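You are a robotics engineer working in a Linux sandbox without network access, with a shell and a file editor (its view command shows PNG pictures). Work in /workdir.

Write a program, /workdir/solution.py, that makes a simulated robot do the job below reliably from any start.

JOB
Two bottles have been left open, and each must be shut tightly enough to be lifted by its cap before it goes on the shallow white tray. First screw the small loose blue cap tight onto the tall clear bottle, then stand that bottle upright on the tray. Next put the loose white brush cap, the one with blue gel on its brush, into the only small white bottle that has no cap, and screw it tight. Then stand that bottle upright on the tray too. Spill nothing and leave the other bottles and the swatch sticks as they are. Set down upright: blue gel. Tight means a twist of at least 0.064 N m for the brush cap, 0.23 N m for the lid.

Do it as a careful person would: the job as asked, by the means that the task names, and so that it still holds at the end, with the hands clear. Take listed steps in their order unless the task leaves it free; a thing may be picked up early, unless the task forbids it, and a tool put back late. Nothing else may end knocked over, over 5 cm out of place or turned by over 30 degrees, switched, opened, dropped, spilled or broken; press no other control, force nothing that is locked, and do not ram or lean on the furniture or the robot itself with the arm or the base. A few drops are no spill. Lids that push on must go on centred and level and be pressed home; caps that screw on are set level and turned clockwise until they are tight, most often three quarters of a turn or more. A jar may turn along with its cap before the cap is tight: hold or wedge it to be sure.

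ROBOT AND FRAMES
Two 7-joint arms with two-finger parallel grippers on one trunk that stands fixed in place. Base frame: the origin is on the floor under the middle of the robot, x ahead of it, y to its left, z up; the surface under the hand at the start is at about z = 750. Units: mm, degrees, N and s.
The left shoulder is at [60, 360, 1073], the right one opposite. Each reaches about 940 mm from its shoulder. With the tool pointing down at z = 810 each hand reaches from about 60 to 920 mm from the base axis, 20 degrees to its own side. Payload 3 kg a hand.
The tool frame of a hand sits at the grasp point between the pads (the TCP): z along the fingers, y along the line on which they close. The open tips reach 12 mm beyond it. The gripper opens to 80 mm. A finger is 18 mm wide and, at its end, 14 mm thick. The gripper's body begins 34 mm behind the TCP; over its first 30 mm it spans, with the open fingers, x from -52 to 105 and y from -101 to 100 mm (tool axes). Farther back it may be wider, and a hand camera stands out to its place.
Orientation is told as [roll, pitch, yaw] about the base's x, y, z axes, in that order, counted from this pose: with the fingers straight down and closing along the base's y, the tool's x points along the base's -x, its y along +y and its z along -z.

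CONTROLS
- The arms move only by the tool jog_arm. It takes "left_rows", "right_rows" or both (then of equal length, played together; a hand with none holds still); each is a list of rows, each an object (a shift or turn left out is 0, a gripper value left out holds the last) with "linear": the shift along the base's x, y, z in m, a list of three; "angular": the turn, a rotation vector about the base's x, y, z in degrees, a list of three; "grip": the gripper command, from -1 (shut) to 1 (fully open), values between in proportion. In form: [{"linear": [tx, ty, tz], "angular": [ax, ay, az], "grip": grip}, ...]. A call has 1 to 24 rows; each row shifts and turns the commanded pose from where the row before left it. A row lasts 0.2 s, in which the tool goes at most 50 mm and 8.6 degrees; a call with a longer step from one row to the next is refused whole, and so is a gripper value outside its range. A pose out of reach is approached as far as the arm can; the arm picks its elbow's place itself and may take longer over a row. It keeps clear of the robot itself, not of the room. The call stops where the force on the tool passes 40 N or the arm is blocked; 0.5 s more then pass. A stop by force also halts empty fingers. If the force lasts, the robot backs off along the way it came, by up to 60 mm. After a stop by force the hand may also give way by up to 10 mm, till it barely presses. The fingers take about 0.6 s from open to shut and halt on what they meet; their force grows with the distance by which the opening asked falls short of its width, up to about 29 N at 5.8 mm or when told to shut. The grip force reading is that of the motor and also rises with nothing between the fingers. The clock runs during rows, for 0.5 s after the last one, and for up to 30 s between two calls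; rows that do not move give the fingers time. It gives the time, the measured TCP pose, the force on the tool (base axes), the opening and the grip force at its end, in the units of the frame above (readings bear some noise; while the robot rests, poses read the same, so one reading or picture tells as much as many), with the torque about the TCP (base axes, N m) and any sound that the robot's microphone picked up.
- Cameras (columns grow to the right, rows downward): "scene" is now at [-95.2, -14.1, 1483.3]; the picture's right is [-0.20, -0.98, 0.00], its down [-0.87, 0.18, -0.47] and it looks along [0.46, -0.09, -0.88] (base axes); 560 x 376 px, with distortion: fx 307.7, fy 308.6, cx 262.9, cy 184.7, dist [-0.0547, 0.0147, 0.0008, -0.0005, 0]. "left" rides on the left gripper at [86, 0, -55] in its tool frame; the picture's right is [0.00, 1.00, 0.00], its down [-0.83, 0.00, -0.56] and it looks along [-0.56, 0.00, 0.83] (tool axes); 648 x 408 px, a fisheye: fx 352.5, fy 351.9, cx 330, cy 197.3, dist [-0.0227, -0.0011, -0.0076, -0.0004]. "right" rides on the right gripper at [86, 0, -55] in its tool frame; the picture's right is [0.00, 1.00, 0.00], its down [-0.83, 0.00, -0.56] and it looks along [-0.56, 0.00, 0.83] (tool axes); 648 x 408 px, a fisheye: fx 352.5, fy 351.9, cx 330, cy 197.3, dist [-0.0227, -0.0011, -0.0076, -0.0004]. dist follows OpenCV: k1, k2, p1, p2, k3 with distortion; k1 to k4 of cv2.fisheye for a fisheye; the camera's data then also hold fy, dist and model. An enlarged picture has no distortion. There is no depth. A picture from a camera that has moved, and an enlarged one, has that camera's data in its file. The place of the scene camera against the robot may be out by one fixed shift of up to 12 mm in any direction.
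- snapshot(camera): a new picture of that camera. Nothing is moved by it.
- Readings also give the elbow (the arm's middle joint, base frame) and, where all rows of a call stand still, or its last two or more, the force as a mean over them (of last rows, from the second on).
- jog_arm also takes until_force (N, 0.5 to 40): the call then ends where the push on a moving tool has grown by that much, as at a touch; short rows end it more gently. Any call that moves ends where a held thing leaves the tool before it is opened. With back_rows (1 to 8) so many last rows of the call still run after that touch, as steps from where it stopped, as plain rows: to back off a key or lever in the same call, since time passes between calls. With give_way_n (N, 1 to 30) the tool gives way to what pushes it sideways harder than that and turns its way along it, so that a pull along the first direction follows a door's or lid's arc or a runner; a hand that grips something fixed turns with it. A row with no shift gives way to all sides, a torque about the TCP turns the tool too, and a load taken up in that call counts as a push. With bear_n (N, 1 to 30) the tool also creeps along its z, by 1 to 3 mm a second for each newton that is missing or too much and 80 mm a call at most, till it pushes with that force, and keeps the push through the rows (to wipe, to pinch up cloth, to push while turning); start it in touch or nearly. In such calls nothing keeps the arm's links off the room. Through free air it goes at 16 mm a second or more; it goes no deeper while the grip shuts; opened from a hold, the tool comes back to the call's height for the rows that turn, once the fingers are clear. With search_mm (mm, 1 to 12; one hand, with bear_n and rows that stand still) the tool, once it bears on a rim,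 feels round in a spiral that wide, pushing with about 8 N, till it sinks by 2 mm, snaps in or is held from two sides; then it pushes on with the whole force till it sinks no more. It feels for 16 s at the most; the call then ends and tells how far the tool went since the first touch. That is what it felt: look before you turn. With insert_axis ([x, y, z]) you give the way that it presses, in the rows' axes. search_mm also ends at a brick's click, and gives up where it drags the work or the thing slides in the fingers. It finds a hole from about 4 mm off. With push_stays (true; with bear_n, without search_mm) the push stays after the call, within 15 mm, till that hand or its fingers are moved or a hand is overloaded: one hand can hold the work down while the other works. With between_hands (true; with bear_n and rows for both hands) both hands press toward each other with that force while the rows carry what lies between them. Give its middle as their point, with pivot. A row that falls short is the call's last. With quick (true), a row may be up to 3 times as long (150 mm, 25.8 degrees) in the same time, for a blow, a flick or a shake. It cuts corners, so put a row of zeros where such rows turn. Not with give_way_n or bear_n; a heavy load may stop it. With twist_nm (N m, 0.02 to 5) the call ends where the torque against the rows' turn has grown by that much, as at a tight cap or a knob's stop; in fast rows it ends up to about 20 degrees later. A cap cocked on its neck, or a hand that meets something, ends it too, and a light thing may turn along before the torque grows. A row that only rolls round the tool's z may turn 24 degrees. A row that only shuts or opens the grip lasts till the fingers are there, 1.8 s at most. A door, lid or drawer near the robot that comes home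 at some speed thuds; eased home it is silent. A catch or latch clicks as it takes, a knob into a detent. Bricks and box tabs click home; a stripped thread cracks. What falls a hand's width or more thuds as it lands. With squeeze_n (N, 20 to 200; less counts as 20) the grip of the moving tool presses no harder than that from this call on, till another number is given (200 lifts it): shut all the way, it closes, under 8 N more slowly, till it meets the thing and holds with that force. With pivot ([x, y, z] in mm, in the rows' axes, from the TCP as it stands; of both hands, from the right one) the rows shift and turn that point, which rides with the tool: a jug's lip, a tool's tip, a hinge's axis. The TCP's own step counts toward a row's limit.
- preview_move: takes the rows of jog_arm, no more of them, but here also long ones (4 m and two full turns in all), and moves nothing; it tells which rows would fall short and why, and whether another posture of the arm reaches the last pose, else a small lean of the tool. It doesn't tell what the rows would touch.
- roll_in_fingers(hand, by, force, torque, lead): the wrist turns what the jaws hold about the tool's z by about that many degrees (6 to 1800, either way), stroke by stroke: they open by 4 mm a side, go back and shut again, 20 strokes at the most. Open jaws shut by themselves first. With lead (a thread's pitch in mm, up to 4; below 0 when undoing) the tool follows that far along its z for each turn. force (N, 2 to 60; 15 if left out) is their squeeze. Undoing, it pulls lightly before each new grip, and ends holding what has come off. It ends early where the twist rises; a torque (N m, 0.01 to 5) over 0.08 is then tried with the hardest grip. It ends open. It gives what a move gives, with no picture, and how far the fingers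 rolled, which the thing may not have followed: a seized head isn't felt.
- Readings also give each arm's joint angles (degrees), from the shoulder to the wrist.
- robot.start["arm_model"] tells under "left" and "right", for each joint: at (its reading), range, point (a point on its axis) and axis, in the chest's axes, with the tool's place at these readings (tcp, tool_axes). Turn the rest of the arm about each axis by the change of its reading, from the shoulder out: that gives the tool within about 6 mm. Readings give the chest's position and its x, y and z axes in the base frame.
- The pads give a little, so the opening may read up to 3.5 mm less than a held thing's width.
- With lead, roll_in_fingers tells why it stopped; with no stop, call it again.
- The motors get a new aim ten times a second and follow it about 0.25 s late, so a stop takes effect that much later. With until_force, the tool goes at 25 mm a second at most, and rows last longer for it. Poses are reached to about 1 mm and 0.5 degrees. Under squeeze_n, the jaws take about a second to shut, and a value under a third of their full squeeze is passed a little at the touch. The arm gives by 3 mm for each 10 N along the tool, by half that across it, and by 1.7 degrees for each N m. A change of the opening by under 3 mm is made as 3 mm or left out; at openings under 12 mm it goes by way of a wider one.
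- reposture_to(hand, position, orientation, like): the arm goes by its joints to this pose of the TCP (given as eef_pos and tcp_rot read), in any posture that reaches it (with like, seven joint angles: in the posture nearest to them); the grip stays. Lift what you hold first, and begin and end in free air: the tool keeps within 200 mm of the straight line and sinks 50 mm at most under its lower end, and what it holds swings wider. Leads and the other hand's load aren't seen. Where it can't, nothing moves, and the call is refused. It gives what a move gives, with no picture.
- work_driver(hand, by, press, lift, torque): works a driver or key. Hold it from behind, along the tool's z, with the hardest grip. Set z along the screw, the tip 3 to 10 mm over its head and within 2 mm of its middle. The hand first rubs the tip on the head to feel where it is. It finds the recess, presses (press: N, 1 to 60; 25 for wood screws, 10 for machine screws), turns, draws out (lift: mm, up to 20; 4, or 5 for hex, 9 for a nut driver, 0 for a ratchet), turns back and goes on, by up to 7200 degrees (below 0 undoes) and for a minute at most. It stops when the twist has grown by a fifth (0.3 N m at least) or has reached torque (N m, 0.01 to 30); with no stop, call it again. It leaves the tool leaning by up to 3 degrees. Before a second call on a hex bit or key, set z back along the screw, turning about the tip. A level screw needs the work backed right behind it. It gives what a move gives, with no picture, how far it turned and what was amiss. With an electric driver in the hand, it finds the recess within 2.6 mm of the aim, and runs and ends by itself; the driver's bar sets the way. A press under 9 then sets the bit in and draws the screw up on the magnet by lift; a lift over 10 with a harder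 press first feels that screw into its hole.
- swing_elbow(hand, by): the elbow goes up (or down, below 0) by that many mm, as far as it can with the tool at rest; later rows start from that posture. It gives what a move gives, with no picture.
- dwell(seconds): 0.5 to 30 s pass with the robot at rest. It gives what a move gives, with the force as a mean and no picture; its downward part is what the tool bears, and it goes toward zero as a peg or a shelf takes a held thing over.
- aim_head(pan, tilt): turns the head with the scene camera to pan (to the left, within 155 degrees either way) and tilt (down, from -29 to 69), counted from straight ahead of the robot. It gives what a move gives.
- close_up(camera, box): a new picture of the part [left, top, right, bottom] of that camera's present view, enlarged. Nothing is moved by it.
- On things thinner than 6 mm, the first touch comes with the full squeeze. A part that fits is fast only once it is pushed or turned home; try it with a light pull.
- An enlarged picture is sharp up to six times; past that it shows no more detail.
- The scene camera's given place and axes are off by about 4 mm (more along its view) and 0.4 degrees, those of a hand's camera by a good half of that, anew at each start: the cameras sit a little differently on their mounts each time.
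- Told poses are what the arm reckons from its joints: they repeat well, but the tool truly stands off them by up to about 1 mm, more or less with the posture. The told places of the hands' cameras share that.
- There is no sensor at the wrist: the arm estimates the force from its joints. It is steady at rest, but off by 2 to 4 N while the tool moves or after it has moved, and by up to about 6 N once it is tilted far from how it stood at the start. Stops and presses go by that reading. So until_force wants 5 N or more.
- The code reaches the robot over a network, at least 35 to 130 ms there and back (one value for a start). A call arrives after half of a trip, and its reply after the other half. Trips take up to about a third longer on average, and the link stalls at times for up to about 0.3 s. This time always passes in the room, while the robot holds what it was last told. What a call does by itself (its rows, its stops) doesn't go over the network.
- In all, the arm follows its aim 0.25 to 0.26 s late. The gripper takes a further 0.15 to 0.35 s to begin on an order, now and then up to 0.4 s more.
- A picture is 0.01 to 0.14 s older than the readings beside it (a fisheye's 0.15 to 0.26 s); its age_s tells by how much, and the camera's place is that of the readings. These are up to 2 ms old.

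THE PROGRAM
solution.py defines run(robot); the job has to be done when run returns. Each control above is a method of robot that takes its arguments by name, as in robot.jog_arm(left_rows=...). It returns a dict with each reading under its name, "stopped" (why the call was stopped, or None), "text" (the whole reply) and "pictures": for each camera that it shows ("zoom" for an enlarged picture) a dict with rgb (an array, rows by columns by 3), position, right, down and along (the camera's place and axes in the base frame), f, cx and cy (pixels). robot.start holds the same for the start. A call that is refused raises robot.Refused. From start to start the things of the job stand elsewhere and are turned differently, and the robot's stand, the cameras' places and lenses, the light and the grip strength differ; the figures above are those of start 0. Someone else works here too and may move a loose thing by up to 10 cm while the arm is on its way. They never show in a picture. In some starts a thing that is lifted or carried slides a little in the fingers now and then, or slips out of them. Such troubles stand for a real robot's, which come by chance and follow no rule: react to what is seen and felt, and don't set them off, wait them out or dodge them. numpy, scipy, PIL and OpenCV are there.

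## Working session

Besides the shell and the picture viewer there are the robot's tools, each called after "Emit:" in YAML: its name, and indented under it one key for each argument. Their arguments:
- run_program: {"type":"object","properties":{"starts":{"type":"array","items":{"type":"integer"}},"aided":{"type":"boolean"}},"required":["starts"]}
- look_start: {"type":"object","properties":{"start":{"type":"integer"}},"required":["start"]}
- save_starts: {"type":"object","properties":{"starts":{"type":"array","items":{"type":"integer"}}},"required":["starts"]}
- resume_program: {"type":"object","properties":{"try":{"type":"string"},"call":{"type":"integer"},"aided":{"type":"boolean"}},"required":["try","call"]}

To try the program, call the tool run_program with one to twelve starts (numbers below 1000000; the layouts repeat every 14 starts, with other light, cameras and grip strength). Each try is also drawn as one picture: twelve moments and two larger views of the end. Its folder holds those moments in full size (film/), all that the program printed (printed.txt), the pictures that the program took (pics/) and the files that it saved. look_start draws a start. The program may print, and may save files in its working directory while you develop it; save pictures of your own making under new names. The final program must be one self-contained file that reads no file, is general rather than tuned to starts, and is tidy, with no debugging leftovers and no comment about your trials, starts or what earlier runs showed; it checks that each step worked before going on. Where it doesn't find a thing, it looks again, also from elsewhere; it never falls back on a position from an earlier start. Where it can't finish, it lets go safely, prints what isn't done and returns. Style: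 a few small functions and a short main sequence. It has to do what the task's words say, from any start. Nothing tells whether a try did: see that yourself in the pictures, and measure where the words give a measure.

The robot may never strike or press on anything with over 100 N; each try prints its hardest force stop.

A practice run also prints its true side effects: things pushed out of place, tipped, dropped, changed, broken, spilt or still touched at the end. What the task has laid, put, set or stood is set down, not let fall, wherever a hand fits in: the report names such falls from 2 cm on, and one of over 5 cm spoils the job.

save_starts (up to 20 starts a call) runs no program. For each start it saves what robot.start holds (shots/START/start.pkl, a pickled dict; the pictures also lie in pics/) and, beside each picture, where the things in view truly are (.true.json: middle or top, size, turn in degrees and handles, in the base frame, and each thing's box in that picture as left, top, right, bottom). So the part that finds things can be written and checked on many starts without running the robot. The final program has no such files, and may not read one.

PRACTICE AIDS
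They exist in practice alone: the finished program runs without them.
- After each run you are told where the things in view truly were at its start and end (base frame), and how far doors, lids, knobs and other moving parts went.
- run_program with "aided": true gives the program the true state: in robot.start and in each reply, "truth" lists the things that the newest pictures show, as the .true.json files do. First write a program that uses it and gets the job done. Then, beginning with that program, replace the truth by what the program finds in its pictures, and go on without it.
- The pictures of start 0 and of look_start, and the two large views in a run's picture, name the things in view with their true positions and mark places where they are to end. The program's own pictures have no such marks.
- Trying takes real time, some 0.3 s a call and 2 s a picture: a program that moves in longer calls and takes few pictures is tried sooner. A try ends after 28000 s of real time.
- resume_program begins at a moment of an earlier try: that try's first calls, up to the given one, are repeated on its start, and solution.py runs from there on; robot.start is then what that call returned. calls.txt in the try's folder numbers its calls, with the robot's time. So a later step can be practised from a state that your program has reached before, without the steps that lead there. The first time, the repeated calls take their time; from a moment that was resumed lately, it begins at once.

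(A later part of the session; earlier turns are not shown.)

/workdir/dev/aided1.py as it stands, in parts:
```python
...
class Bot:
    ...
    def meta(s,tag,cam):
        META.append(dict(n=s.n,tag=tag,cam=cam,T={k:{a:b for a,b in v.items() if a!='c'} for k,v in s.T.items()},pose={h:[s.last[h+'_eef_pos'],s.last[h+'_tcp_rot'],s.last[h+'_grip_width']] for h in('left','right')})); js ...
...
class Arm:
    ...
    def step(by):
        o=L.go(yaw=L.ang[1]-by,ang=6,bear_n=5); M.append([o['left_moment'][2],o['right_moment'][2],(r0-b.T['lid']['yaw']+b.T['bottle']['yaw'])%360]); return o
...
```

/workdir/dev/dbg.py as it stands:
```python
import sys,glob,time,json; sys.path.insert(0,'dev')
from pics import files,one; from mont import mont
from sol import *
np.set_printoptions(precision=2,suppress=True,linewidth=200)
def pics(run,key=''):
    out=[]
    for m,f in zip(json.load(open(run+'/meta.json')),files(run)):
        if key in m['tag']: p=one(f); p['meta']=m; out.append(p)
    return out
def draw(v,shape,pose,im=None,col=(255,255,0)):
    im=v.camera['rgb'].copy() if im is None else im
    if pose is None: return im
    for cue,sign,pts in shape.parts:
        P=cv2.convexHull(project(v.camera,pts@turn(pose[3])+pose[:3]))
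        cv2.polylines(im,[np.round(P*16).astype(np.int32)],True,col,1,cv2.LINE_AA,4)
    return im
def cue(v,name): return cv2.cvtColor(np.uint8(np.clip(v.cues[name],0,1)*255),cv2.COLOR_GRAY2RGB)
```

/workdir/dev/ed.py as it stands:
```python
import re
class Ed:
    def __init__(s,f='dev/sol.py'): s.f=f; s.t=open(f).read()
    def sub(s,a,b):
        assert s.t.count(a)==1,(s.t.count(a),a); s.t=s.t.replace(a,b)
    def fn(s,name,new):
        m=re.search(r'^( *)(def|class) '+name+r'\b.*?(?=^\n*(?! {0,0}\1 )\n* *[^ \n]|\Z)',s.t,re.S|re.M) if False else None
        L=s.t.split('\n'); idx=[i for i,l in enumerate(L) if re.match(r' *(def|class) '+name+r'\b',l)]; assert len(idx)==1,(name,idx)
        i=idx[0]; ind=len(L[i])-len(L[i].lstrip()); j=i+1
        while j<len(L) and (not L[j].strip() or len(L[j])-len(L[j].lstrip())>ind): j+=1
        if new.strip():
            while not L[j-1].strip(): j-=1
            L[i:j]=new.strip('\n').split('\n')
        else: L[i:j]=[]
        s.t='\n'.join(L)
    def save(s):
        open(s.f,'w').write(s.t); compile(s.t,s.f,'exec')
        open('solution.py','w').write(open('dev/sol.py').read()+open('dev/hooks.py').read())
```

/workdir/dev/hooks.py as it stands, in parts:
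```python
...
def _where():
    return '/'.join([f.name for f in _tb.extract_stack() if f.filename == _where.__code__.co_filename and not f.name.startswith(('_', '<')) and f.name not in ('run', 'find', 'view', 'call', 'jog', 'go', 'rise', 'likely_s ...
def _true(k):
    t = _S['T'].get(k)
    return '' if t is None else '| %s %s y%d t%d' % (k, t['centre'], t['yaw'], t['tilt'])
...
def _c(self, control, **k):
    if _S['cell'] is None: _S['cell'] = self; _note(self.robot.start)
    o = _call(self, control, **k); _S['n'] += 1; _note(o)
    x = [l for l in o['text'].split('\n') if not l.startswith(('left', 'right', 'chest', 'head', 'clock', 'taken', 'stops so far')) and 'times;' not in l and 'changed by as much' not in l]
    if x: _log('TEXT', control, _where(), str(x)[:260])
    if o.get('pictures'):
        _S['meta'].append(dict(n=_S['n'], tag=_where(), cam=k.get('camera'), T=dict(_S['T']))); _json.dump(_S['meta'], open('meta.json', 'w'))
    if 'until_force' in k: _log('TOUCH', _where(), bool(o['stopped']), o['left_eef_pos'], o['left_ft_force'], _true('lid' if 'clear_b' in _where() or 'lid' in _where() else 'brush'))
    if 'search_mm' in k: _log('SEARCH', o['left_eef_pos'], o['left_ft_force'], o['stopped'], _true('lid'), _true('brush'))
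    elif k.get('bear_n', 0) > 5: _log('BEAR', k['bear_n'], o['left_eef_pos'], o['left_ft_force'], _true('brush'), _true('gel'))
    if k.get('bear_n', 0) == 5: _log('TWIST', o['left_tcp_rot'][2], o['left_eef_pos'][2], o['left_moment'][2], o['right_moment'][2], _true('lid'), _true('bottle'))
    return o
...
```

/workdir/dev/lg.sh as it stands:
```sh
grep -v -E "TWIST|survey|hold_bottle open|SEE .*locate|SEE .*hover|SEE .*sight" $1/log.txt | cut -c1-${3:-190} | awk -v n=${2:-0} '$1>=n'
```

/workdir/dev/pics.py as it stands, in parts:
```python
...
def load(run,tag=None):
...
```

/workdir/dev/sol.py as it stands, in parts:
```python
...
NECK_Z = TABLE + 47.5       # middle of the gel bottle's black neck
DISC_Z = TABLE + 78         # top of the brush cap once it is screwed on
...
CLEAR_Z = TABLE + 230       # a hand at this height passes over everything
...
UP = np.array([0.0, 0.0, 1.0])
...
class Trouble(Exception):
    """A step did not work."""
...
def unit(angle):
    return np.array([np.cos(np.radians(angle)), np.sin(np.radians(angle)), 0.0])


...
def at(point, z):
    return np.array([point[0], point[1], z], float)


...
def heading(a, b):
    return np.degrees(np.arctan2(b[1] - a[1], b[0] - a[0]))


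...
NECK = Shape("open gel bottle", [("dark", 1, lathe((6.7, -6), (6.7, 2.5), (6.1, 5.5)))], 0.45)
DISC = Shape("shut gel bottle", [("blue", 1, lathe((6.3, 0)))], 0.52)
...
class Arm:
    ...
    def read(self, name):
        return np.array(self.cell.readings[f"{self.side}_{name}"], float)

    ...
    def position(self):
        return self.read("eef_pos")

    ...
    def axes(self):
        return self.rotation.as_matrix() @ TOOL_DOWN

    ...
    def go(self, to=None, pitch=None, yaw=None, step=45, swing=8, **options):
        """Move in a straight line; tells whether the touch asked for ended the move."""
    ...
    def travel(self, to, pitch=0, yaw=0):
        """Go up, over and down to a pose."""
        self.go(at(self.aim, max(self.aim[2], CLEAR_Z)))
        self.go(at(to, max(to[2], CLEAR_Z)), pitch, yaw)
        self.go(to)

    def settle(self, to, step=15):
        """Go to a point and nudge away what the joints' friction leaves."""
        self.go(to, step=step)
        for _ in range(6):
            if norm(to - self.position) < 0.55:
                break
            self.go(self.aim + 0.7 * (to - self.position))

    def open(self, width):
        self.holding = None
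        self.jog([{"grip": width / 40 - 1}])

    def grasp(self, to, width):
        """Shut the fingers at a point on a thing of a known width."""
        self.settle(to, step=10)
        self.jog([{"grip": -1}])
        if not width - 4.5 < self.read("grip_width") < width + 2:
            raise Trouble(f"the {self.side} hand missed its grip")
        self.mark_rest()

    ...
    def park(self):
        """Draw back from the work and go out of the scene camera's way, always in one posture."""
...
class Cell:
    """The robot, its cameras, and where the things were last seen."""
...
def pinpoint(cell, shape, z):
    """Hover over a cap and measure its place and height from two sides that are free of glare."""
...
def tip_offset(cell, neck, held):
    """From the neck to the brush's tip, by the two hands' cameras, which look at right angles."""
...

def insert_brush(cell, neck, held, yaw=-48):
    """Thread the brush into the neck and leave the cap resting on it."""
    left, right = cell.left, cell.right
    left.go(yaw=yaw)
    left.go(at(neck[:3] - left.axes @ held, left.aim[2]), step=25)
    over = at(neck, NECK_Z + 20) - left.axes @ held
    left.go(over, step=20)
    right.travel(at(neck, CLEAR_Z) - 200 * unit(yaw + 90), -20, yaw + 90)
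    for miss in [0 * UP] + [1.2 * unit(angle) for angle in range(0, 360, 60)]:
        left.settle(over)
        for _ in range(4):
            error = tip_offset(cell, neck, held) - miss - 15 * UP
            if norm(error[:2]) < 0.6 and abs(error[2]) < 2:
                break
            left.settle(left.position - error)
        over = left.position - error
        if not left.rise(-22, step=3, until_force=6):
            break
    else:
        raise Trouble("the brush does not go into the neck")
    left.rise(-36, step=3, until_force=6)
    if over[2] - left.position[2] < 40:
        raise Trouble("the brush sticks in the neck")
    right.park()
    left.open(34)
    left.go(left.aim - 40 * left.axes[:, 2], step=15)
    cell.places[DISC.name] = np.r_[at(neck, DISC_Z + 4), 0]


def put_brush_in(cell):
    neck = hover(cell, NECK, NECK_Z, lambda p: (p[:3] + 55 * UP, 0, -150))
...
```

View /workdir/runs/020_start113/film.png

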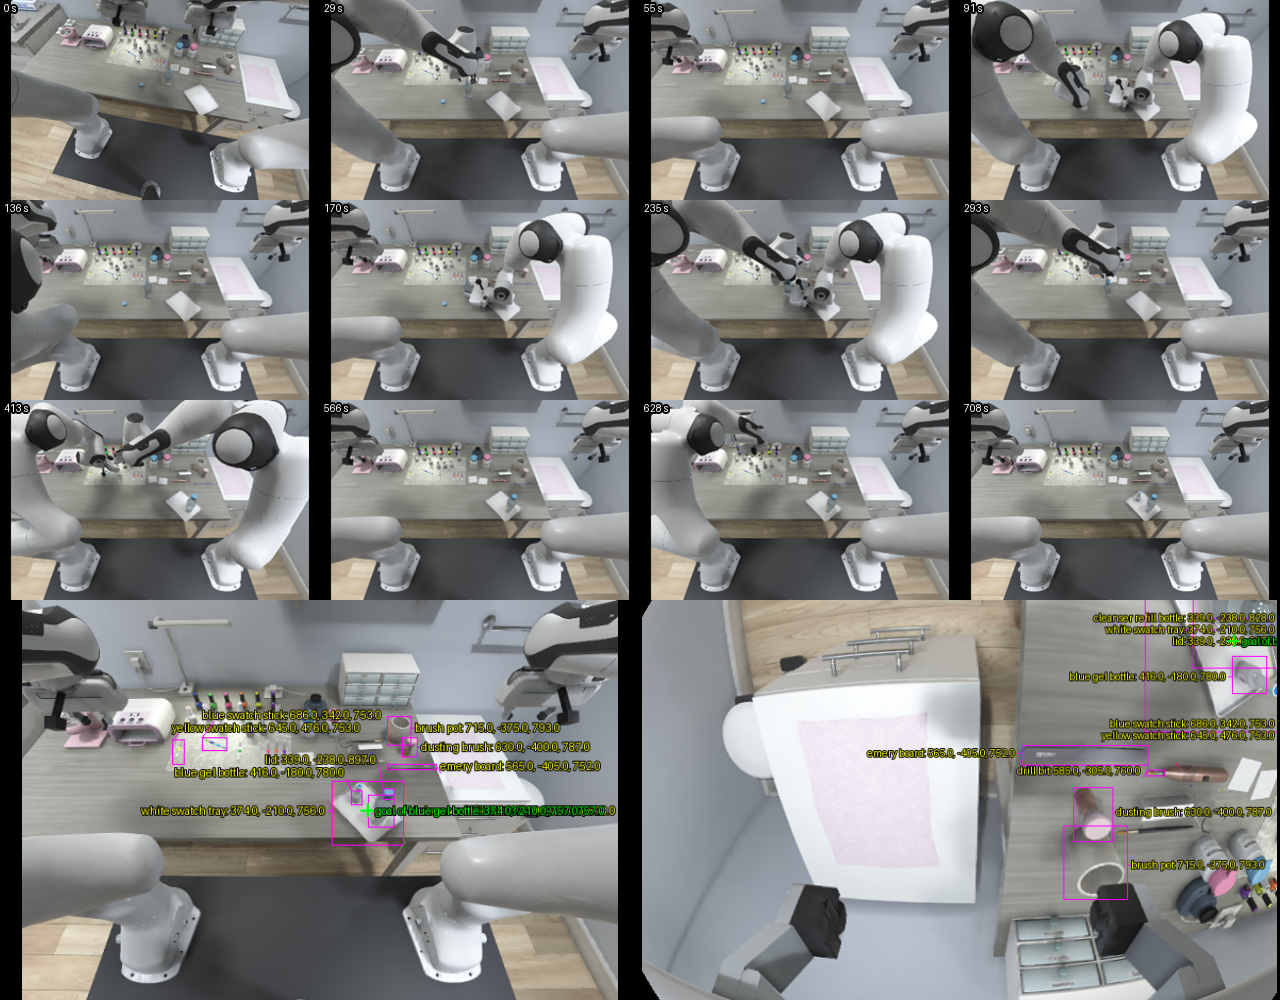

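```bash
cd /workdir; cat > dev/moved.py <<'E'
import sys,glob,json,numpy as np
for r in sorted(sum([glob.glob('runs/'+a+'_*') for a in sys.argv[1:]],[]),key=lambda r:int(r.split('start')[1])):
    M=json.load(open(r+'/meta.json')); L=open(r+'/log.txt').read().split('\n')
    first=lambda k:min([int(l.split()[0]) for l in L if 'GRIP' in l and k in l]+[9999])
    lim=dict(lid=first('pick_lid'),bottle=first('hold_bottle'),tray=9999,gel=first('tighten_brush'),brush=first('pick_brush'))
    out=[]
    for k,n in lim.items():
        P=[(m['n'],m['tag'],m['T'][k]['centre'],m['T'][k]['yaw']) for m in M if k in m['T'] and m['n']<n]
        for a,b in zip(P,P[1:]):
            if np.linalg.norm(np.subtract(a[2],b[2]))>6: out.append((k,a,b))
    print(r[5:],out[:3])
E
python3 dev/moved.py 019 020; sh dev/lg.sh runs/020_start107 255 170 | head -32
```

```text
019_start100 []
019_start101 []
019_start102 []
019_start103 []
019_start104 []
019_start105 []
020_start106 []
020_start107 []
020_start108 []
020_start109 []
020_start110 []
020_start111 []
020_start112 []
020_start113 []
256 288.6 GRIP pick_brush [613.2 164.  768.4] 17.3 35.1
258 293.5 RET  pick_brush [35.1  0.  39.7] 
272 310.7 SEE  insert_brush/tip_offset open gel bottle 0.46 [702.3 161.9 798.    0. ] | gel [704.0, 161.0, 777.0] y-4 t0
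272 310.7 SEE  insert_brush/tip_offset brush tip 0.35 [700.8 164.7 819.4   0. ] | brush [703.0, 162.0, 847.0] y26 t4
273 310.7 SEE  insert_brush/tip_offset open gel bottle 0.64 [702.8 161.4 797.8   0. ] | gel [704.0, 161.0, 777.0] y-4 t0
273 310.7 SEE  insert_brush/tip_offset brush tip 0.48 [703.1 161.1 812.4   0. ] | brush [703.0, 162.0, 847.0] y26 t4
273 310.7 RET  tip_offset [-2.   2.4 14.6] 
280 316.7 SEE  insert_brush/tip_offset open gel bottle 0.46 [702.3 161.9 798.    0. ] | gel [704.0, 161.0, 777.0] y-4 t0
280 316.7 SEE  insert_brush/tip_offset brush tip 0.35 [703.1 162.4 820.    0. ] | brush [705.0, 160.0, 848.0] y26 t4
281 316.7 SEE  insert_brush/tip_offset open gel bottle 0.65 [702.9 161.4 797.7   0. ] | gel [704.0, 161.0, 777.0] y-4 t0
281 316.7 SEE  insert_brush/tip_offset brush tip 0.48 [705.4 158.9 812.7   0. ] | brush [705.0, 160.0, 848.0] y26 t4
281 316.7 RET  tip_offset [ 0.3  0.  15. ] 
282 320.1 TOUCH insert_brush False [700.4, 164.6, 848.7] [0.4, -1.7, 1.8] | brush [705.0, 160.0, 826.0] y26 t4
283 322.5 TOUCH insert_brush True [700.1, 164.8, 827.1] [-0.3, -0.7, 2.7] | brush [705.0, 160.0, 804.0] y26 t4
299 344.6 RET  pinpoint [709.7 153.3 837.1   0. ] 
308 354.7 GRIP tighten_brush [710.2 153.  820.2] 18.1 35.3
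309 360.1 BEAR 8 [711.3, 152.9, 811.1] [1.7, -3.3, 6.8] | brush [712.0, 150.0, 798.0] y-113 t6 | gel [712.0, 148.0, 779.0] y-70 t6
310 365.1 BEAR 8 [711.0, 152.2, 810.4] [-1.0, -1.7, 6.6] | brush [709.0, 153.0, 797.0] y118 t6 | gel [707.0, 154.0, 779.0] y-117 t6
318 372.9 RET  pinpoint [704.4 154.5 831.9   0. ] 
324 380.7 GRIP tighten_brush [704.2 154.4 820.3] 18.1 34.8
325 386.1 BEAR 8 [705.6, 153.0, 819.5] [-0.4, -1.6, 10.0] | brush [705.0, 154.0, 796.0] y-21 t2 | gel [705.0, 154.0, 778.0] y-123 t1
326 391.0 BEAR 8 [705.8, 154.2, 818.9] [1.0, -1.4, 8.3] | brush [707.0, 154.0, 795.0] y-150 t2 | gel [707.0, 154.0, 778.0] y-139 t2
334 398.9 RET  pinpoint [708.7 154.7 830.2   0. ] 
338 405.1 GRIP tighten_brush [708.3 154.8 819.7] 18.1 35.3
339 409.9 BEAR 8 [709.5, 153.9, 818.6] [0.9, -3.5, 9.8] | brush [709.0, 154.0, 794.0] y90 t2 | gel [709.0, 154.0, 778.0] y-145 t2
347 418.3 RET  pinpoint [709.  156.9 829.4   0. ] 
352 425.4 GRIP tighten_brush [708.5 156.7 820. ] 17.8 34.8
353 429.2 BEAR 15 [712.4, 157.1, 819.0] [2.6, 0.8, 15.9] | brush [713.0, 157.0, 793.0] y0 t1 | gel [713.0, 157.0, 777.0] y148 t1
361 438.1 RET  pinpoint [711.2 158.3 828.5   0. ] 
365 444.1 GRIP tighten_brush [711.3 158.6 819.8] 17.8 35.0
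366 447.9 BEAR 28 [715.1, 156.2, 819.2] [-2.8, -2.3, 27.5] | brush [715.0, 157.0, 793.0] y-89 t0 | gel [715.0, 157.0, 777.0] y62 t0
374 457.1 RET  pinpoint [714.7 157.1 828.1   0. ] 
```

```bash
cd /workdir; cat dev/mont.py; cat dev/pics.py; python3 - <<'E'
import sys; sys.path.insert(0,'dev')
from dbg import *
P=[p for p in pics('runs/020_start107') if 250<p['meta']['n']<320]
for p in P: m=p['meta']; print(m['n'],m['tag'],m['cam'],[(k,m['T'][k]['centre'],m['T'][k]['yaw'],m['T'][k]['tilt']) for k in ('brush','gel')])
E
sed -n 280,300p runs/020_start107/calls.txt | cut -c1-220
```

```text
import sys
from PIL import Image
def mont(out,files,cols=3,scale=1.0):
    ims=[Image.open(f).convert('RGB') if isinstance(f,str) else Image.fromarray(f) for f in files]
    ims=[i.resize((int(i.width*scale),int(i.height*scale)),Image.LANCZOS) for i in ims]
    w=max(i.width for i in ims)
    rows=[ims[k:k+cols] for k in range(0,len(ims),cols)]
    W=Image.new('RGB',(w*min(cols,len(ims)),sum(max(i.height for i in r) for r in rows)))
    y=0
    for r in rows:
        for k,i in enumerate(r): W.paste(i,(k*w,y))
        y+=max(i.height for i in r)
    W.save(out)
if __name__=='__main__': mont(sys.argv[1],sys.argv[4:],int(sys.argv[2]),float(sys.argv[3]))
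import json,glob,os,numpy as np
from PIL import Image
def files(run):
    return sorted([f for f in glob.glob(run+'/pics/*.png') if not os.path.basename(f).startswith('000')],key=lambda f:int(os.path.basename(f).split('_')[0]))
def one(f):
    p=json.load(open(f[:-4]+'.json')); p={k:(np.array(v) if isinstance(v,list) else v) for k,v in p.items()}
    p['rgb']=np.array(Image.open(f).convert('RGB')); p['file']=f; return p
def load(run,tag=None):
    out=[]
    M=json.load(open(run+'/meta.json'))
    for a,b in zip(M[-2::-1],M[::-1]): a['T']={**b['T'],**a['T']}
    for m,f in zip(M,files(run)):
        if tag and m['tag'] not in (tag if isinstance(tag,(list,tuple)) else [tag]): continue
        p=one(f); p['meta']=m; out.append(p)
    return out
252 pick_brush/hover left [('brush', [628.0, 176.0, 760.0], -47.0, 91), ('gel', [704.0, 161.0, 777.0], -4.0, 0)]
272 insert_brush/tip_offset right [('brush', [703.0, 162.0, 847.0], 26.0, 4), ('gel', [704.0, 161.0, 777.0], -4.0, 0)]
273 insert_brush/tip_offset left [('brush', [703.0, 162.0, 847.0], 26.0, 4), ('gel', [704.0, 161.0, 777.0], -4.0, 0)]
280 insert_brush/tip_offset right [('brush', [705.0, 160.0, 848.0], 26.0, 4), ('gel', [704.0, 161.0, 777.0], -4.0, 0)]
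281 insert_brush/tip_offset left [('brush', [705.0, 160.0, 848.0], 26.0, 4), ('gel', [704.0, 161.0, 777.0], -4.0, 0)]
296 tighten_brush/pinpoint/sights left [('brush', [705.0, 160.0, 803.0], 28.0, 15), ('gel', [704.0, 161.0, 777.0], -4.0, 0)]
299 tighten_brush/pinpoint/sights left [('brush', [705.0, 160.0, 803.0], 28.0, 15), ('gel', [704.0, 161.0, 777.0], -4.0, 0)]
315 tighten_brush/pinpoint/sights left [('brush', [705.0, 153.0, 797.0], 120.0, 2), ('gel', [704.0, 153.0, 778.0], -115.0, 2)]
318 tighten_brush/pinpoint/sights left [('brush', [705.0, 153.0, 797.0], 120.0, 2), ('gel', [704.0, 153.0, 778.0], -115.0, 2)]
280 317.1 s close_up
281 317.8 s close_up
282 320.1 s jog_arm
283 322.5 s jog_arm
284 323.3 s jog_arm
285 327.4 s jog_arm
286 328.9 s jog_arm
287 330.1 s jog_arm
288 331.3 s jog_arm
289 332.6 s jog_arm
290 333.7 s jog_arm
291 337.7 s jog_arm
292 338.9 s jog_arm
293 339.7 s jog_arm
294 340.5 s jog_arm
295 341.3 s jog_arm
296 341.7 s close_up
297 342.6 s jog_arm
298 344.6 s jog_arm
299 345.1 s close_up
300 346.9 s jog_arm
```

```bash
cd /workdir; cat > dev/slides.py <<'E'
import sys,glob,re
for r in sorted(sum([glob.glob('runs/'+a+'_*') for a in sys.argv[1:]],[]),key=lambda r:int(r.split('start')[1])):
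    L=open(r+'/log.txt').read().split('\n'); out=[]
    z=lambda l:float(re.split('[ ,]+',l.split('[')[1].split(']')[0].strip())[2])
    g=None
    for l in L:
        if 'GRIP' in l: g=z(l)
        if 'TOUCH' in l and 'place_' in l: out.append('%s %.1f t%s'%(l.split('place_')[1][:3],z(l)-g,l.split(' t')[-1]))
        if 'SEE' in l and 'brush tip' in l and not any('tip' in o for o in out): out.append('tip t'+l.split(' t')[-1])
        if 'RET  tip_offset' in l and not any('off' in o for o in out): out.append('off '+l.split('tip_offset')[1])
        if 'TOUCH' in l and 'seat_lid' in l: out.append('lid %.1f t%s'%(z(l)-float(l.split('lid [')[1].split(']')[0].split(',')[2]),l.split(' t')[-1]))
    print(r[5:],' | '.join(out))
E
python3 dev/slides.py 019 020
```

```text
019_start100 lid 6.4 t0 | cle 3.8 t0 | tip t1 | off  [ 1.8 -0.3 21.5]  | gel 2.6 t0
019_start101 lid 6.3 t0 | cle 3.9 t0 | tip t2 | off  [ 0.1 -0.3 18.9]  | gel 2.6 t1
019_start102 lid 6.6 t0 | cle 3.8 t0 | tip t1 | off  [ 0.6 -1.  19.4]  | gel 2.5 t0
019_start103 lid 6.9 t0 | cle 4.0 t0 | tip t1 | off  [ 1.1 -0.6 22.2]  | gel 2.8 t0
019_start104 lid 6.7 t0 | cle 4.0 t0 | tip t2 | off  [ 0.2  1.1 21. ]  | gel 2.5 t0
019_start105 lid 6.2 t0 | cle 3.9 t0 | tip t2 | off  [-1.8 -0.  17.8]  | gel 2.8 t0
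020_start106 lid 6.4 t0 | cle 4.1 t0 | tip t1 | off  [ 0.1  1.1 20.8]  | gel 2.8 t0
020_start107 lid 5.7 t0 | cle 3.9 t0 | tip t4 | off  [-2.   2.4 14.6]  | gel 2.6 t0
020_start108 lid 6.4 t0 | cle 4.3 t0 | tip t2 | off  [ 1.8  0.  21.1]  | gel 2.8 t0
020_start109 lid 6.5 t1 | cle 4.2 t0 | tip t1 | off  [-0.6 -0.3 19.3]  | gel 2.6 t0
020_start110 lid 6.4 t0 | cle 3.8 t1 | tip t1 | off  [-1.8 -0.8 18.6]  | gel 2.8 t0
020_start111 lid 6.5 t0 | cle 4.1 t1 | tip t1 | off  [ 1.2  1.5 21.7]  | gel 2.8 t0
020_start112 lid 6.0 t0 | cle 4.2 t0 | tip t1 | off  [ 1.7 -0.3 21. ]  | gel 2.8 t0
020_start113 lid 5.7 t0 | cle 4.3 t0 | tip t1 | off  [ 0.8 -0.5 21.2]  | gel 2.6 t2
```

```bash
cd /workdir; cp dev/sol.py dev/sol_020.py; python3 - <<'E'
import sys; sys.path.insert(0,'dev')
from ed import Ed
e=Ed()
e.fn('insert_brush','''
def insert_brush(cell, neck, held, yaw=-48):
    """Thread the brush into the neck and leave the cap resting on it."""
    left, right = cell.left, cell.right
    left.go(yaw=yaw)
    plumb = over = at(neck, NECK_Z + 20) - left.axes @ held
    left.go(at(over, left.aim[2]), step=25)
    left.go(over, step=20)
    right.travel(at(neck, CLEAR_Z) - 200 * unit(yaw + 90), -20, yaw + 90)
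    for miss in [0 * UP] + [1.2 * unit(angle) for angle in range(0, 360, 60)]:
        left.settle(over)
        for _ in range(4):
            error = tip_offset(cell, neck, held) - miss - 15 * UP
            if norm(error[:2]) < 0.6 and abs(error[2]) < 2:
                break
            left.settle(left.position - error)
        over = left.position - error
        down = at((plumb - over) / 80, -1)      # along the brush, which may lean in the fingers
        if not left.go(left.aim + 22 * down, step=3, until_force=6):
            break
    else:
        raise Trouble("the brush does not go into the neck")
    left.go(left.aim + 36 * down, step=3, until_force=6)
    if over[2] - left.position[2] < 40:
        raise Trouble("the brush sticks in the neck")
    right.park()
    left.open(34)
    left.go(left.aim - 40 * left.axes[:, 2], step=15)
    cell.places[DISC.name] = np.r_[at(neck, DISC_Z + 4), 0]
''')
e.fn('tighten_brush','''
def seat_brush(cell):
    """Pinch a cap that leans on the neck's rim upright, so that it sinks; gives its top."""
    left, neck = cell.left, cell.places[NECK.name]
    for _ in range(4):
        left.open(44)
        top = pinpoint(cell, DISC, DISC_Z + 4)
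        if top[2] < DISC_Z + 6.5:
            return top
        left.go(yaw=heading(neck, top) % 180 - 90, swing=20)
        left.grasp(at(neck, DISC_Z - 2), 18.5)
    raise Trouble("the brush cap does not sink onto its thread")


def tighten_brush(cell):
    """Screw the cap down, pressing ever harder so that the mat holds the bottle against the twist."""
    left = cell.left
    top = spot = seat_brush(cell)
    for press, by in ((8, 270), (8, 270), (8, 120), (15, 90), (28, 90)):
        left.go(yaw=60, swing=20)
        left.grasp(at(top, DISC_Z - 8), 18.5)
        left.go(at(spot, left.aim[2]), yaw=60 - by, swing=6, bear_n=press)
        left.open(36)
        cell.places[DISC.name] = np.r_[at(left.position, top[2]), 0]
        top = pinpoint(cell, DISC, DISC_Z)
    if abs(top[2] - DISC_Z) > 2:
        raise Trouble("the brush cap has not gone down its thread")
''')
e.fn('run','''
def works(cell, name, step):
    try:
        step(cell)
    except (Trouble, cell.robot.Refused) as trouble:
        print(f"Could not {name}: {trouble}.")
        return False
    return True


def run(robot):
    cell = Cell(robot)
    steps = [("put the lid on the clear bottle", put_lid_on),
             ("screw the lid tight", tighten_lid),
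             ("stand the clear bottle on the tray", place_clear_bottle),
             ("put the brush cap into the gel bottle", put_brush_in),
             ("screw the brush cap tight", tighten_brush),
             ("stand the gel bottle on the tray", place_gel_bottle)]
    for _ in range(8):
        if steps and works(cell, "clear the hands", clear_hands):
            while steps and works(cell, *steps[0]):
                del steps[0]
    works(cell, "clear the hands", clear_hands)
    print(f"Not done: {'; '.join(name for name, _ in steps)}." if steps else "Both bottles are shut and on the tray.")
''')
e.save()
e=Ed('dev/hooks.py')
e.sub("o['left_ft_force'], _true('brush'), _true('gel'))","o['left_ft_force'], o['left_moment'][2], _true('brush'), _true('gel'))")
e.sub("'attempt')","'works')")
e.save()
E
```

```text
(no output)
```

Emit:
run_program:
  starts: [107,114,115,116,117,118,119,120,121,122,123,124]
  aided: true

```text
start 107: the program ran to its end; ended at 539 s after 416 calls; force stops 0; side effects: none; picture: runs/021_start107/film.png
truly, at the start (base frame, mm): cleanser refill bottle middle [383.0, -39.0, 824.0], turned 38.0 degrees; white swatch tray middle [387.0, -210.0, 756.0], turned 100.0 degrees; blue gel bottle middle [704.0, 161.0, 777.0], turned -4.0 degrees; cleanser dispenser lid middle [732.0, -125.0, 850.0], turned to 0.0 degrees (shut 0.0, open 125.0); remover dispenser lid middle [742.0, -225.0, 850.0], turned to 0.0 degrees (shut 0.0, open 125.0); lint-free wipe middle [589.0, -191.0, 750.0], its own corners [[561.0, -156.0, 750.0], [555.0, -218.0, 751.0], [617.0, -226.0, 750.0], [623.0, -164.0, 751.0]], 100% lying open; drill switch middle [585.0, -309.0, 773.0], slid to 0.0 (shut 0.0, open 7.0); lint-free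 wipe middle [606.0, -116.0, 750.0], its own corners [[572.0, -87.0, 750.0], [578.0, -149.0, 750.0], [640.0, -145.0, 750.0], [634.0, -83.0, 750.0]], 100% lying open; nail drill middle [585.0, -320.0, 760.0], turned -90.0 degrees; glass brush dish middle [655.0, -265.0, 768.0], turned -90.0 degrees; cleanser dispenser middle [735.0, -125.0, 800.0], turned -90.0 degrees; remover dispenser middle [745.0, -225.0, 800.0], turned -90.0 degrees; purple swatch stick middle [626.0, -35.0, 753.0], turned -178.0 degrees; brush cap middle [775.0, 225.0, 793.0], turned -102.0 degrees; orange swatch stick middle [632.0, -3.0, 753.0], turned 178.0 degrees; buffing block middle [645.0, -360.0, 762.0], turned -86.0 degrees
truly, at the end (base frame, mm): cleanser refill bottle middle [393.0, -253.0, 828.0], turned 37.0 degrees; white swatch tray middle [387.0, -210.0, 756.0], turned 100.0 degrees; blue gel bottle middle [375.0, -156.0, 780.0], turned 51.0 degrees; dusting brush middle [630.0, -500.0, 787.0], turned -90.0 degrees; emery board middle [565.0, -505.0, 752.0], turned -89.0 degrees; lid middle [393.0, -253.0, 897.0], turned 148.0 degrees; ninety-nine second button middle [725.0, 509.0, 843.0], slid to -0.0 (shut 0.0, open 2.0); drill bit middle [585.0, -405.0, 760.0], turned to -0.0 degrees (shut 0.0, open 360.0); sixty second button middle [725.0, 545.0, 843.0], slid to -0.0 (shut 0.0, open 2.0); thirty second button middle [725.0, 581.0, 843.0], slid to -0.0 (shut 0.0, open 2.0); brush pot middle [715.0, -475.0, 793.0], turned -90.0 degrees; yellow swatch stick middle [645.0, 376.0, 753.0], turned 179.0 degrees; drill switch middle [585.0, -309.0, 773.0], slid to 0.0 (shut 0.0, open 7.0); buffing block middle [645.0, -360.0, 762.0], turned -86.0 degrees; nail drill middle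 [585.0, -320.0, 760.0], turned -90.0 degrees
truly, parts that move: cleanser dispenser lid turns from 0 (shut) to 125 (open) degrees: 0 at the start, 0 to 0 on the way, 0 at the end; remover dispenser lid turns from 0 (shut) to 125 (open) degrees: 0 at the start, 0 to 0 on the way, 0 at the end; drill switch slides from 0 (shut) to 7 (open) mm: 0 at the start, 0 to 0 on the way, 0 at the end; drill bit turns from 0 (shut) to 360 (open) degrees: -0 at the start, -0 to -0 on the way, -0 at the end; ninety-nine second button slides from 0 (shut) to 2 (open) mm: -0 at the start, -0 to -0 on the way, -0 at the end; sixty second button slides from 0 (shut) to 2 (open) mm: -0 at the start, -0 to -0 on the way, -0 at the end; thirty second button slides from 0 (shut) to 2 (open) mm: -0 at the start, -0 to -0 on the way, -0 at the end
Both bottles are shut and on the tray.

start 114: the program ran to its end; ended at 521 s after 415 calls; force stops 0; side effects: none; picture: runs/021_start114/film.png
truly, at the start (base frame, mm): cleanser refill bottle middle [355.0, -28.0, 824.0], turned 35.0 degrees; white swatch tray middle [340.0, -265.0, 756.0], turned -86.0 degrees; blue gel bottle middle [654.0, 211.0, 777.0], turned -4.0 degrees; remover dispenser lid middle [692.0, -175.0, 850.0], turned to 0.0 degrees (shut 0.0, open 125.0); drill switch middle [535.0, -259.0, 773.0], slid to 0.0 (shut 0.0, open 7.0); cleanser dispenser lid middle [682.0, -75.0, 850.0], turned to 0.0 degrees (shut 0.0, open 125.0); nail drill middle [535.0, -270.0, 760.0], turned -90.0 degrees; glass brush dish middle [605.0, -215.0, 768.0], turned -90.0 degrees; brush cap middle [578.0, 226.0, 760.0], turned -47.0 degrees; brush cap middle [681.0, 154.0, 793.0], turned -117.0 degrees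; lint-free wipe middle [539.0, -141.0, 750.0], its own corners [[511.0, -106.0, 750.0], [505.0, -168.0, 751.0], [567.0, -176.0, 750.0], [573.0, -114.0, 751.0]], 100% lying open; buffing block middle [595.0, -310.0, 762.0], turned -86.0 degrees; brush cap middle [725.0, 276.0, 793.0], turned -102.0 degrees; drill bit middle [535.0, -355.0, 760.0], turned to -0.0 degrees (shut 0.0, open 360.0); green swatch stick middle [581.0, 187.0, 753.0], turned -177.0 degrees; remover dispenser middle [695.0, -175.0, 800.0], turned -90.0 degrees
truly, at the end (base frame, mm): cleanser refill bottle middle [340.0, -309.0, 828.0], turned 36.0 degrees; white swatch tray middle [340.0, -265.0, 756.0], turned -86.0 degrees; blue gel bottle middle [337.0, -212.0, 780.0], turned 69.0 degrees; lid middle [340.0, -309.0, 897.0], turned 139.0 degrees; dusting brush middle [580.0, -450.0, 787.0], turned -90.0 degrees; ninety-nine second button middle [675.0, 559.0, 843.0], slid to -0.0 (shut 0.0, open 2.0); emery board middle [515.0, -455.0, 752.0], turned -89.0 degrees; sixty second button middle [675.0, 595.0, 843.0], slid to -0.0 (shut 0.0, open 2.0); thirty second button middle [675.0, 631.0, 843.0], slid to -0.0 (shut 0.0, open 2.0); yellow swatch stick middle [595.0, 426.0, 753.0], turned 179.0 degrees; brush pot middle [665.0, -425.0, 793.0], turned -90.0 degrees; drill bit middle [535.0, -355.0, 760.0], turned to -0.0 degrees (shut 0.0, open 360.0); gel curing lamp middle [730.0, 595.0, 796.0], turned -90.0 degrees; buffing block middle [595.0, -310.0, 762.0], turned -86.0 degrees; curing lamp tray middle [707.0, 595.0, 762.0], slid to 0.0 (shut 0.0, open 125.0); drill switch middle [535.0, -259.0, 773.0], slid to 0.0 (shut 0.0, open 7.0)
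truly, parts that move: remover dispenser lid turns from 0 (shut) to 125 (open) degrees: 0 at the start, 0 to 0 on the way, 0 at the end; drill switch slides from 0 (shut) to 7 (open) mm: 0 at the start, 0 to 0 on the way, 0 at the end; cleanser dispenser lid turns from 0 (shut) to 125 (open) degrees: 0 at the start, 0 to 0 on the way, 0 at the end; drill bit turns from 0 (shut) to 360 (open) degrees: -0 at the start, -0 to -0 on the way, -0 at the end; ninety-nine second button slides from 0 (shut) to 2 (open) mm: -0 at the start, -0 to -0 on the way, -0 at the end; sixty second button slides from 0 (shut) to 2 (open) mm: -0 at the start, -0 to -0 on the way, -0 at the end; thirty second button slides from 0 (shut) to 2 (open) mm: -0 at the start, -0 to -0 on the way, -0 at the end; curing lamp tray slides from 0 (shut) to 125 (open) mm: 0 at the start, 0 to 0 on the way, 0 at the end
Both bottles are shut and on the tray.

start 115: the program ran to its end; ended at 567 s after 447 calls; force stops 0; side effects: none; picture: runs/021_start115/film.png
truly, at the start (base frame, mm): cleanser refill bottle middle [416.0, 45.0, 824.0], turned -96.0 degrees; white swatch tray middle [356.0, -121.0, 756.0], turned -176.0 degrees; blue gel bottle middle [654.0, 211.0, 777.0], turned -4.0 degrees; cleanser dispenser lid middle [682.0, -75.0, 850.0], turned to 0.0 degrees (shut 0.0, open 125.0); remover dispenser lid middle [692.0, -175.0, 850.0], turned to 0.0 degrees (shut 0.0, open 125.0); brush cap middle [725.0, 276.0, 793.0], turned -102.0 degrees; lint-free wipe middle [539.0, -141.0, 750.0], its own corners [[511.0, -106.0, 750.0], [505.0, -168.0, 751.0], [567.0, -176.0, 750.0], [573.0, -114.0, 751.0]], 100% lying open; lint-free wipe middle [556.0, -66.0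, 750.0], its own corners [[522.0, -37.0, 750.0], [528.0, -99.0, 750.0], [590.0, -95.0, 750.0], [584.0, -33.0, 750.0]], 100% lying open; cleanser dispenser middle [685.0, -75.0, 800.0], turned -90.0 degrees; brush cap middle [578.0, 226.0, 760.0], turned -47.0 degrees; blue swatch stick middle [636.0, 292.0, 753.0], turned -119.0 degrees; yellow swatch stick middle [595.0, 426.0, 753.0], turned 179.0 degrees; drill switch middle [535.0, -259.0, 773.0], slid to 0.0 (shut 0.0, open 7.0); brush cap middle [681.0, 154.0, 793.0], turned -117.0 degrees; remover dispenser middle [695.0, -175.0, 800.0], turned -90.0 degrees; glass brush dish middle [605.0, -215.0, 768.0], turned -90.0 degrees
truly, at the end (base frame, mm): cleanser refill bottle middle [309.0, -125.0, 828.0], turned -95.0 degrees; white swatch tray middle [356.0, -121.0, 756.0], turned -176.0 degrees; blue gel bottle middle [408.0, -116.0, 780.0], turned 48.0 degrees; dusting brush middle [580.0, -450.0, 787.0], turned -90.0 degrees; ninety-nine second button middle [675.0, 559.0, 843.0], slid to -0.0 (shut 0.0, open 2.0); emery board middle [515.0, -455.0, 752.0], turned -89.0 degrees; sixty second button middle [675.0, 595.0, 843.0], slid to -0.0 (shut 0.0, open 2.0); thirty second button middle [675.0, 631.0, 843.0], slid to -0.0 (shut 0.0, open 2.0); yellow swatch stick middle [595.0, 426.0, 753.0], turned 179.0 degrees; brush pot middle [665.0, -425.0, 793.0], turned -90.0 degrees; drill bit middle [535.0, -355.0, 760.0], turned to -0.0 degrees (shut 0.0, open 360.0); gel curing lamp middle [730.0, 595.0, 796.0], turned -90.0 degrees; buffing block middle [595.0, -310.0, 762.0], turned -86.0 degrees; curing lamp tray middle [707.0, 595.0, 762.0], slid to 0.0 (shut 0.0, open 125.0); drill switch middle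 [535.0, -259.0, 773.0], slid to 0.0 (shut 0.0, open 7.0); brush cap middle [765.0, 405.0, 793.0], turned -102.0 degrees
truly, parts that move: cleanser dispenser lid turns from 0 (shut) to 125 (open) degrees: 0 at the start, 0 to 0 on the way, 0 at the end; remover dispenser lid turns from 0 (shut) to 125 (open) degrees: 0 at the start, 0 to 0 on the way, 0 at the end; drill switch slides from 0 (shut) to 7 (open) mm: 0 at the start, 0 to 0 on the way, 0 at the end; ninety-nine second button slides from 0 (shut) to 2 (open) mm: -0 at the start, -0 to -0 on the way, -0 at the end; sixty second button slides from 0 (shut) to 2 (open) mm: -0 at the start, -0 to -0 on the way, -0 at the end; thirty second button slides from 0 (shut) to 2 (open) mm: -0 at the start, -0 to -0 on the way, -0 at the end; drill bit turns from 0 (shut) to 360 (open) degrees: -0 at the start, -0 to -0 on the way, -0 at the end; curing lamp tray slides from 0 (shut) to 125 (open) mm: 0 at the start, 0 to 0 on the way, 0 at the end
Could not stand the gel bottle on the tray: a thing slipped out of the fingers.
Both bottles are shut and on the tray.

start 116: the program ran to its end; ended at 570 s after 429 calls; force stops 0; side effects: none; picture: runs/021_start116/film.png
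truly, at the start (base frame, mm): cleanser refill bottle middle [382.0, -49.0, 824.0], turned 140.0 degrees; white swatch tray middle [315.0, -287.0, 756.0], turned 149.0 degrees; blue gel bottle middle [654.0, 211.0, 777.0], turned -4.0 degrees; remover dispenser lid middle [692.0, -175.0, 850.0], turned to 0.0 degrees (shut 0.0, open 125.0); cleanser dispenser lid middle [682.0, -75.0, 850.0], turned to 0.0 degrees (shut 0.0, open 125.0); drill switch middle [535.0, -259.0, 773.0], slid to 0.0 (shut 0.0, open 7.0); light bar middle [915.0, 340.0, 1077.0], turned to 0.0 degrees (shut 0.0, open 40.0); remover dispenser middle [695.0, -175.0, 800.0], turned -90.0 degrees; glass brush dish middle [605.0, -215.0, 768.0], turned -90.0 degrees; nail drill middle [535.0, -270.0, 760.0], turned -90.0 degrees; brush cap middle [725.0, 276.0, 793.0], turned -102.0 degrees; buffing block middle [595.0, -310.0, 762.0], turned -86.0 degrees; brush cap middle [681.0, 154.0, 793.0], turned -117.0 degrees; drill bit middle [535.0, -355.0, 760.0], turned to -0.0 degrees (shut 0.0, open 360.0); nail art brush middle [647.0, -303.0, 754.0], turned -87.0 degrees; lint-free wipe middle [539.0, -141.0, 750.0], its own corners [[511.0, -106.0, 750.0], [505.0, -168.0, 751.0], [567.0, -176.0, 750.0], [573.0, -114.0, 751.0]], 100% lying open
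truly, at the end (base frame, mm): cleanser refill bottle middle [352.0, -313.0, 828.0], turned 135.0 degrees; white swatch tray middle [315.0, -287.0, 756.0], turned 149.0 degrees; blue gel bottle middle [264.0, -262.0, 780.0], turned 56.0 degrees; lid middle [352.0, -313.0, 897.0], turned 132.0 degrees; dusting brush middle [580.0, -450.0, 787.0], turned -90.0 degrees; ninety-nine second button middle [675.0, 559.0, 843.0], slid to -0.0 (shut 0.0, open 2.0); emery board middle [515.0, -455.0, 752.0], turned -89.0 degrees; sixty second button middle [675.0, 595.0, 843.0], slid to -0.0 (shut 0.0, open 2.0); thirty second button middle [675.0, 631.0, 843.0], slid to -0.0 (shut 0.0, open 2.0); yellow swatch stick middle [595.0, 426.0, 753.0], turned 179.0 degrees; brush pot middle [665.0, -425.0, 793.0], turned -90.0 degrees; drill bit middle [535.0, -355.0, 760.0], turned to -0.0 degrees (shut 0.0, open 360.0); gel curing lamp middle [730.0, 595.0, 796.0], turned -90.0 degrees; buffing block middle [595.0, -310.0, 762.0], turned -86.0 degrees; curing lamp tray middle [707.0, 595.0, 762.0], slid to 0.0 (shut 0.0, open 125.0); drill switch middle [535.0, -259.0, 773.0], slid to 0.0 (shut 0.0, open 7.0)
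truly, parts that move: remover dispenser lid turns from 0 (shut) to 125 (open) degrees: 0 at the start, 0 to 0 on the way, 0 at the end; cleanser dispenser lid turns from 0 (shut) to 125 (open) degrees: 0 at the start, 0 to 0 on the way, 0 at the end; drill switch slides from 0 (shut) to 7 (open) mm: 0 at the start, 0 to 0 on the way, 0 at the end; light bar turns from 0 (shut) to 40 (open) degrees: 0 at the start, 0 to 0 on the way, 0 at the end; drill bit turns from 0 (shut) to 360 (open) degrees: -0 at the start, -0 to -0 on the way, -0 at the end; ninety-nine second button slides from 0 (shut) to 2 (open) mm: -0 at the start, -0 to -0 on the way, -0 at the end; sixty second button slides from 0 (shut) to 2 (open) mm: -0 at the start, -0 to -0 on the way, -0 at the end; thirty second button slides from 0 (shut) to 2 (open) mm: -0 at the start, -0 to -0 on the way, -0 at the end
Both bottles are shut and on the tray.

start 117: the program ran to its end; ended at 530 s after 428 calls; force stops 0; side effects: none; picture: runs/021_start117/film.png
truly, at the start (base frame, mm): cleanser refill bottle middle [422.0, 34.0, 824.0], turned -53.0 degrees; white swatch tray middle [394.0, -168.0, 756.0], turned -11.0 degrees; blue gel bottle middle [654.0, 261.0, 777.0], turned -4.0 degrees; remover dispenser lid middle [692.0, -125.0, 850.0], turned to 0.0 degrees (shut 0.0, open 125.0); cleanser dispenser lid middle [682.0, -25.0, 850.0], turned to 0.0 degrees (shut 0.0, open 125.0); remover dispenser middle [695.0, -125.0, 800.0], turned -90.0 degrees; drill switch middle [535.0, -209.0, 773.0], slid to 0.0 (shut 0.0, open 7.0); glass brush dish middle [605.0, -165.0, 768.0], turned -90.0 degrees; buffing block middle [595.0, -260.0, 762.0], turned -86.0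 degrees; nail drill middle [535.0, -220.0, 760.0], turned -90.0 degrees; nail art brush middle [647.0, -253.0, 754.0], turned -87.0 degrees; brush pot middle [665.0, -375.0, 793.0], turned -90.0 degrees; drill bit middle [535.0, -305.0, 760.0], turned to -0.0 degrees (shut 0.0, open 360.0); cleanser dispenser middle [685.0, -25.0, 800.0], turned -90.0 degrees; dusting brush middle [580.0, -400.0, 787.0], turned -90.0 degrees; lint-free wipe middle [539.0, -91.0, 750.0], its own corners [[511.0, -56.0, 750.0], [505.0, -118.0, 751.0], [567.0, -126.0, 750.0], [573.0, -64.0, 751.0]], 100% lying open
truly, at the end (base frame, mm): cleanser refill bottle middle [347.0, -161.0, 828.0], turned -55.0 degrees; white swatch tray middle [394.0, -168.0, 756.0], turned -11.0 degrees; blue gel bottle middle [446.0, -181.0, 780.0], turned 55.0 degrees; dusting brush middle [580.0, -400.0, 787.0], turned -90.0 degrees; ninety-nine second button middle [675.0, 609.0, 843.0], slid to -0.0 (shut 0.0, open 2.0); yellow swatch stick middle [595.0, 476.0, 753.0], turned 179.0 degrees; emery board middle [515.0, -405.0, 752.0], turned -89.0 degrees; sixty second button middle [675.0, 645.0, 843.0], slid to -0.0 (shut 0.0, open 2.0); thirty second button middle [675.0, 681.0, 843.0], slid to -0.0 (shut 0.0, open 2.0); brush pot middle [665.0, -375.0, 793.0], turned -90.0 degrees; drill bit middle [535.0, -305.0, 760.0], turned to -0.0 degrees (shut 0.0, open 360.0); blue swatch stick middle [636.0, 342.0, 753.0], turned -119.0 degrees; brush cap middle [765.0, 455.0, 793.0], turned -102.0 degrees; brush cap middle [725.0, 326.0, 793.0], turned -102.0 degrees; gel curing lamp middle [730.0, 645.0, 796.0], turned -90.0 degrees; green swatch stick middle [581.0, 237.0, 753.0], turned -178.0 degrees
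truly, parts that move: remover dispenser lid turns from 0 (shut) to 125 (open) degrees: 0 at the start, 0 to 0 on the way, 0 at the end; cleanser dispenser lid turns from 0 (shut) to 125 (open) degrees: 0 at the start, 0 to 0 on the way, 0 at the end; drill switch slides from 0 (shut) to 7 (open) mm: 0 at the start, 0 to 0 on the way, 0 at the end; drill bit turns from 0 (shut) to 360 (open) degrees: -0 at the start, -0 to -0 on the way, -0 at the end; ninety-nine second button slides from 0 (shut) to 2 (open) mm: -0 at the start, -0 to -0 on the way, -0 at the end; sixty second button slides from 0 (shut) to 2 (open) mm: -0 at the start, -0 to -0 on the way, -0 at the end; thirty second button slides from 0 (shut) to 2 (open) mm: -0 at the start, -0 to -0 on the way, -0 at the end; curing lamp tray slides from 0 (shut) to 125 (open) mm: 0 at the start, 0 to 0 on the way, 0 at the end
Both bottles are shut and on the tray.

start 118: the program ran to its end; ended at 517 s after 416 calls; force stops 0; side effects: none; picture: runs/021_start118/film.png
truly, at the start (base frame, mm): cleanser refill bottle middle [283.0, 75.0, 824.0], turned -85.0 degrees; white swatch tray middle [317.0, -119.0, 756.0], turned -19.0 degrees; blue gel bottle middle [604.0, 261.0, 777.0], turned -4.0 degrees; cleanser dispenser lid middle [632.0, -25.0, 850.0], turned to 0.0 degrees (shut 0.0, open 125.0); remover dispenser lid middle [642.0, -125.0, 850.0], turned to 0.0 degrees (shut 0.0, open 125.0); cleanser dispenser middle [635.0, -25.0, 800.0], turned -90.0 degrees; remover dispenser middle [645.0, -125.0, 800.0], turned -90.0 degrees; lint-free wipe middle [506.0, -16.0, 750.0], its own corners [[472.0, 13.0, 750.0], [478.0, -49.0, 750.0], [540.0, -45.0, 750.0],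 [534.0, 17.0, 750.0]], 100% lying open; lint-free wipe middle [489.0, -91.0, 750.0], its own corners [[461.0, -56.0, 750.0], [455.0, -118.0, 751.0], [517.0, -126.0, 750.0], [523.0, -64.0, 751.0]], 100% lying open; glass brush dish middle [555.0, -165.0, 768.0], turned -90.0 degrees; purple swatch stick middle [526.0, 65.0, 753.0], turned -178.0 degrees; brush cap middle [644.0, 151.0, 793.0], turned -50.0 degrees; brush cap middle [675.0, 326.0, 793.0], turned -102.0 degrees; light bar middle [865.0, 390.0, 1077.0], turned to 0.0 degrees (shut 0.0, open 40.0); orange swatch stick middle [532.0, 97.0, 753.0], turned 178.0 degrees; drill switch middle [485.0, -209.0, 773.0], slid to 0.0 (shut 0.0, open 7.0)
truly, at the end (base frame, mm): cleanser refill bottle middle [272.0, -105.0, 828.0], turned -85.0 degrees; white swatch tray middle [317.0, -119.0, 756.0], turned -19.0 degrees; blue gel bottle middle [367.0, -137.0, 780.0], turned 57.0 degrees; ninety-nine second button middle [625.0, 609.0, 843.0], slid to -0.0 (shut 0.0, open 2.0); sixty second button middle [625.0, 645.0, 843.0], slid to -0.0 (shut 0.0, open 2.0); dusting brush middle [530.0, -400.0, 787.0], turned -90.0 degrees; yellow swatch stick middle [545.0, 476.0, 753.0], turned 179.0 degrees; thirty second button middle [625.0, 681.0, 843.0], slid to -0.0 (shut 0.0, open 2.0); emery board middle [465.0, -405.0, 752.0], turned -89.0 degrees; brush pot middle [615.0, -375.0, 793.0], turned -90.0 degrees; brush cap middle [715.0, 455.0, 793.0], turned -102.0 degrees; blue swatch stick middle [586.0, 342.0, 753.0], turned -119.0 degrees; gel curing lamp middle [680.0, 645.0, 796.0], turned -90.0 degrees; brush cap middle [676.0, 326.0, 793.0], turned -102.0 degrees; drill bit middle [485.0, -305.0, 760.0],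 turned to -0.0 degrees (shut 0.0, open 360.0); brush cap middle [728.0, 390.0, 793.0], turned -100.0 degrees
truly, parts that move: cleanser dispenser lid turns from 0 (shut) to 125 (open) degrees: 0 at the start, 0 to 0 on the way, 0 at the end; remover dispenser lid turns from 0 (shut) to 125 (open) degrees: 0 at the start, 0 to 0 on the way, 0 at the end; light bar turns from 0 (shut) to 40 (open) degrees: 0 at the start, 0 to 0 on the way, 0 at the end; drill switch slides from 0 (shut) to 7 (open) mm: 0 at the start, 0 to 0 on the way, 0 at the end; ninety-nine second button slides from 0 (shut) to 2 (open) mm: -0 at the start, -0 to -0 on the way, -0 at the end; sixty second button slides from 0 (shut) to 2 (open) mm: -0 at the start, -0 to -0 on the way, -0 at the end; thirty second button slides from 0 (shut) to 2 (open) mm: -0 at the start, -0 to -0 on the way, -0 at the end; drill bit turns from 0 (shut) to 360 (open) degrees: -0 at the start, -0 to -0 on the way, -0 at the end
Both bottles are shut and on the tray.

start 119: the program ran to its end; ended at 559 s after 432 calls; force stops 0; side effects: none; picture: runs/021_start119/film.png
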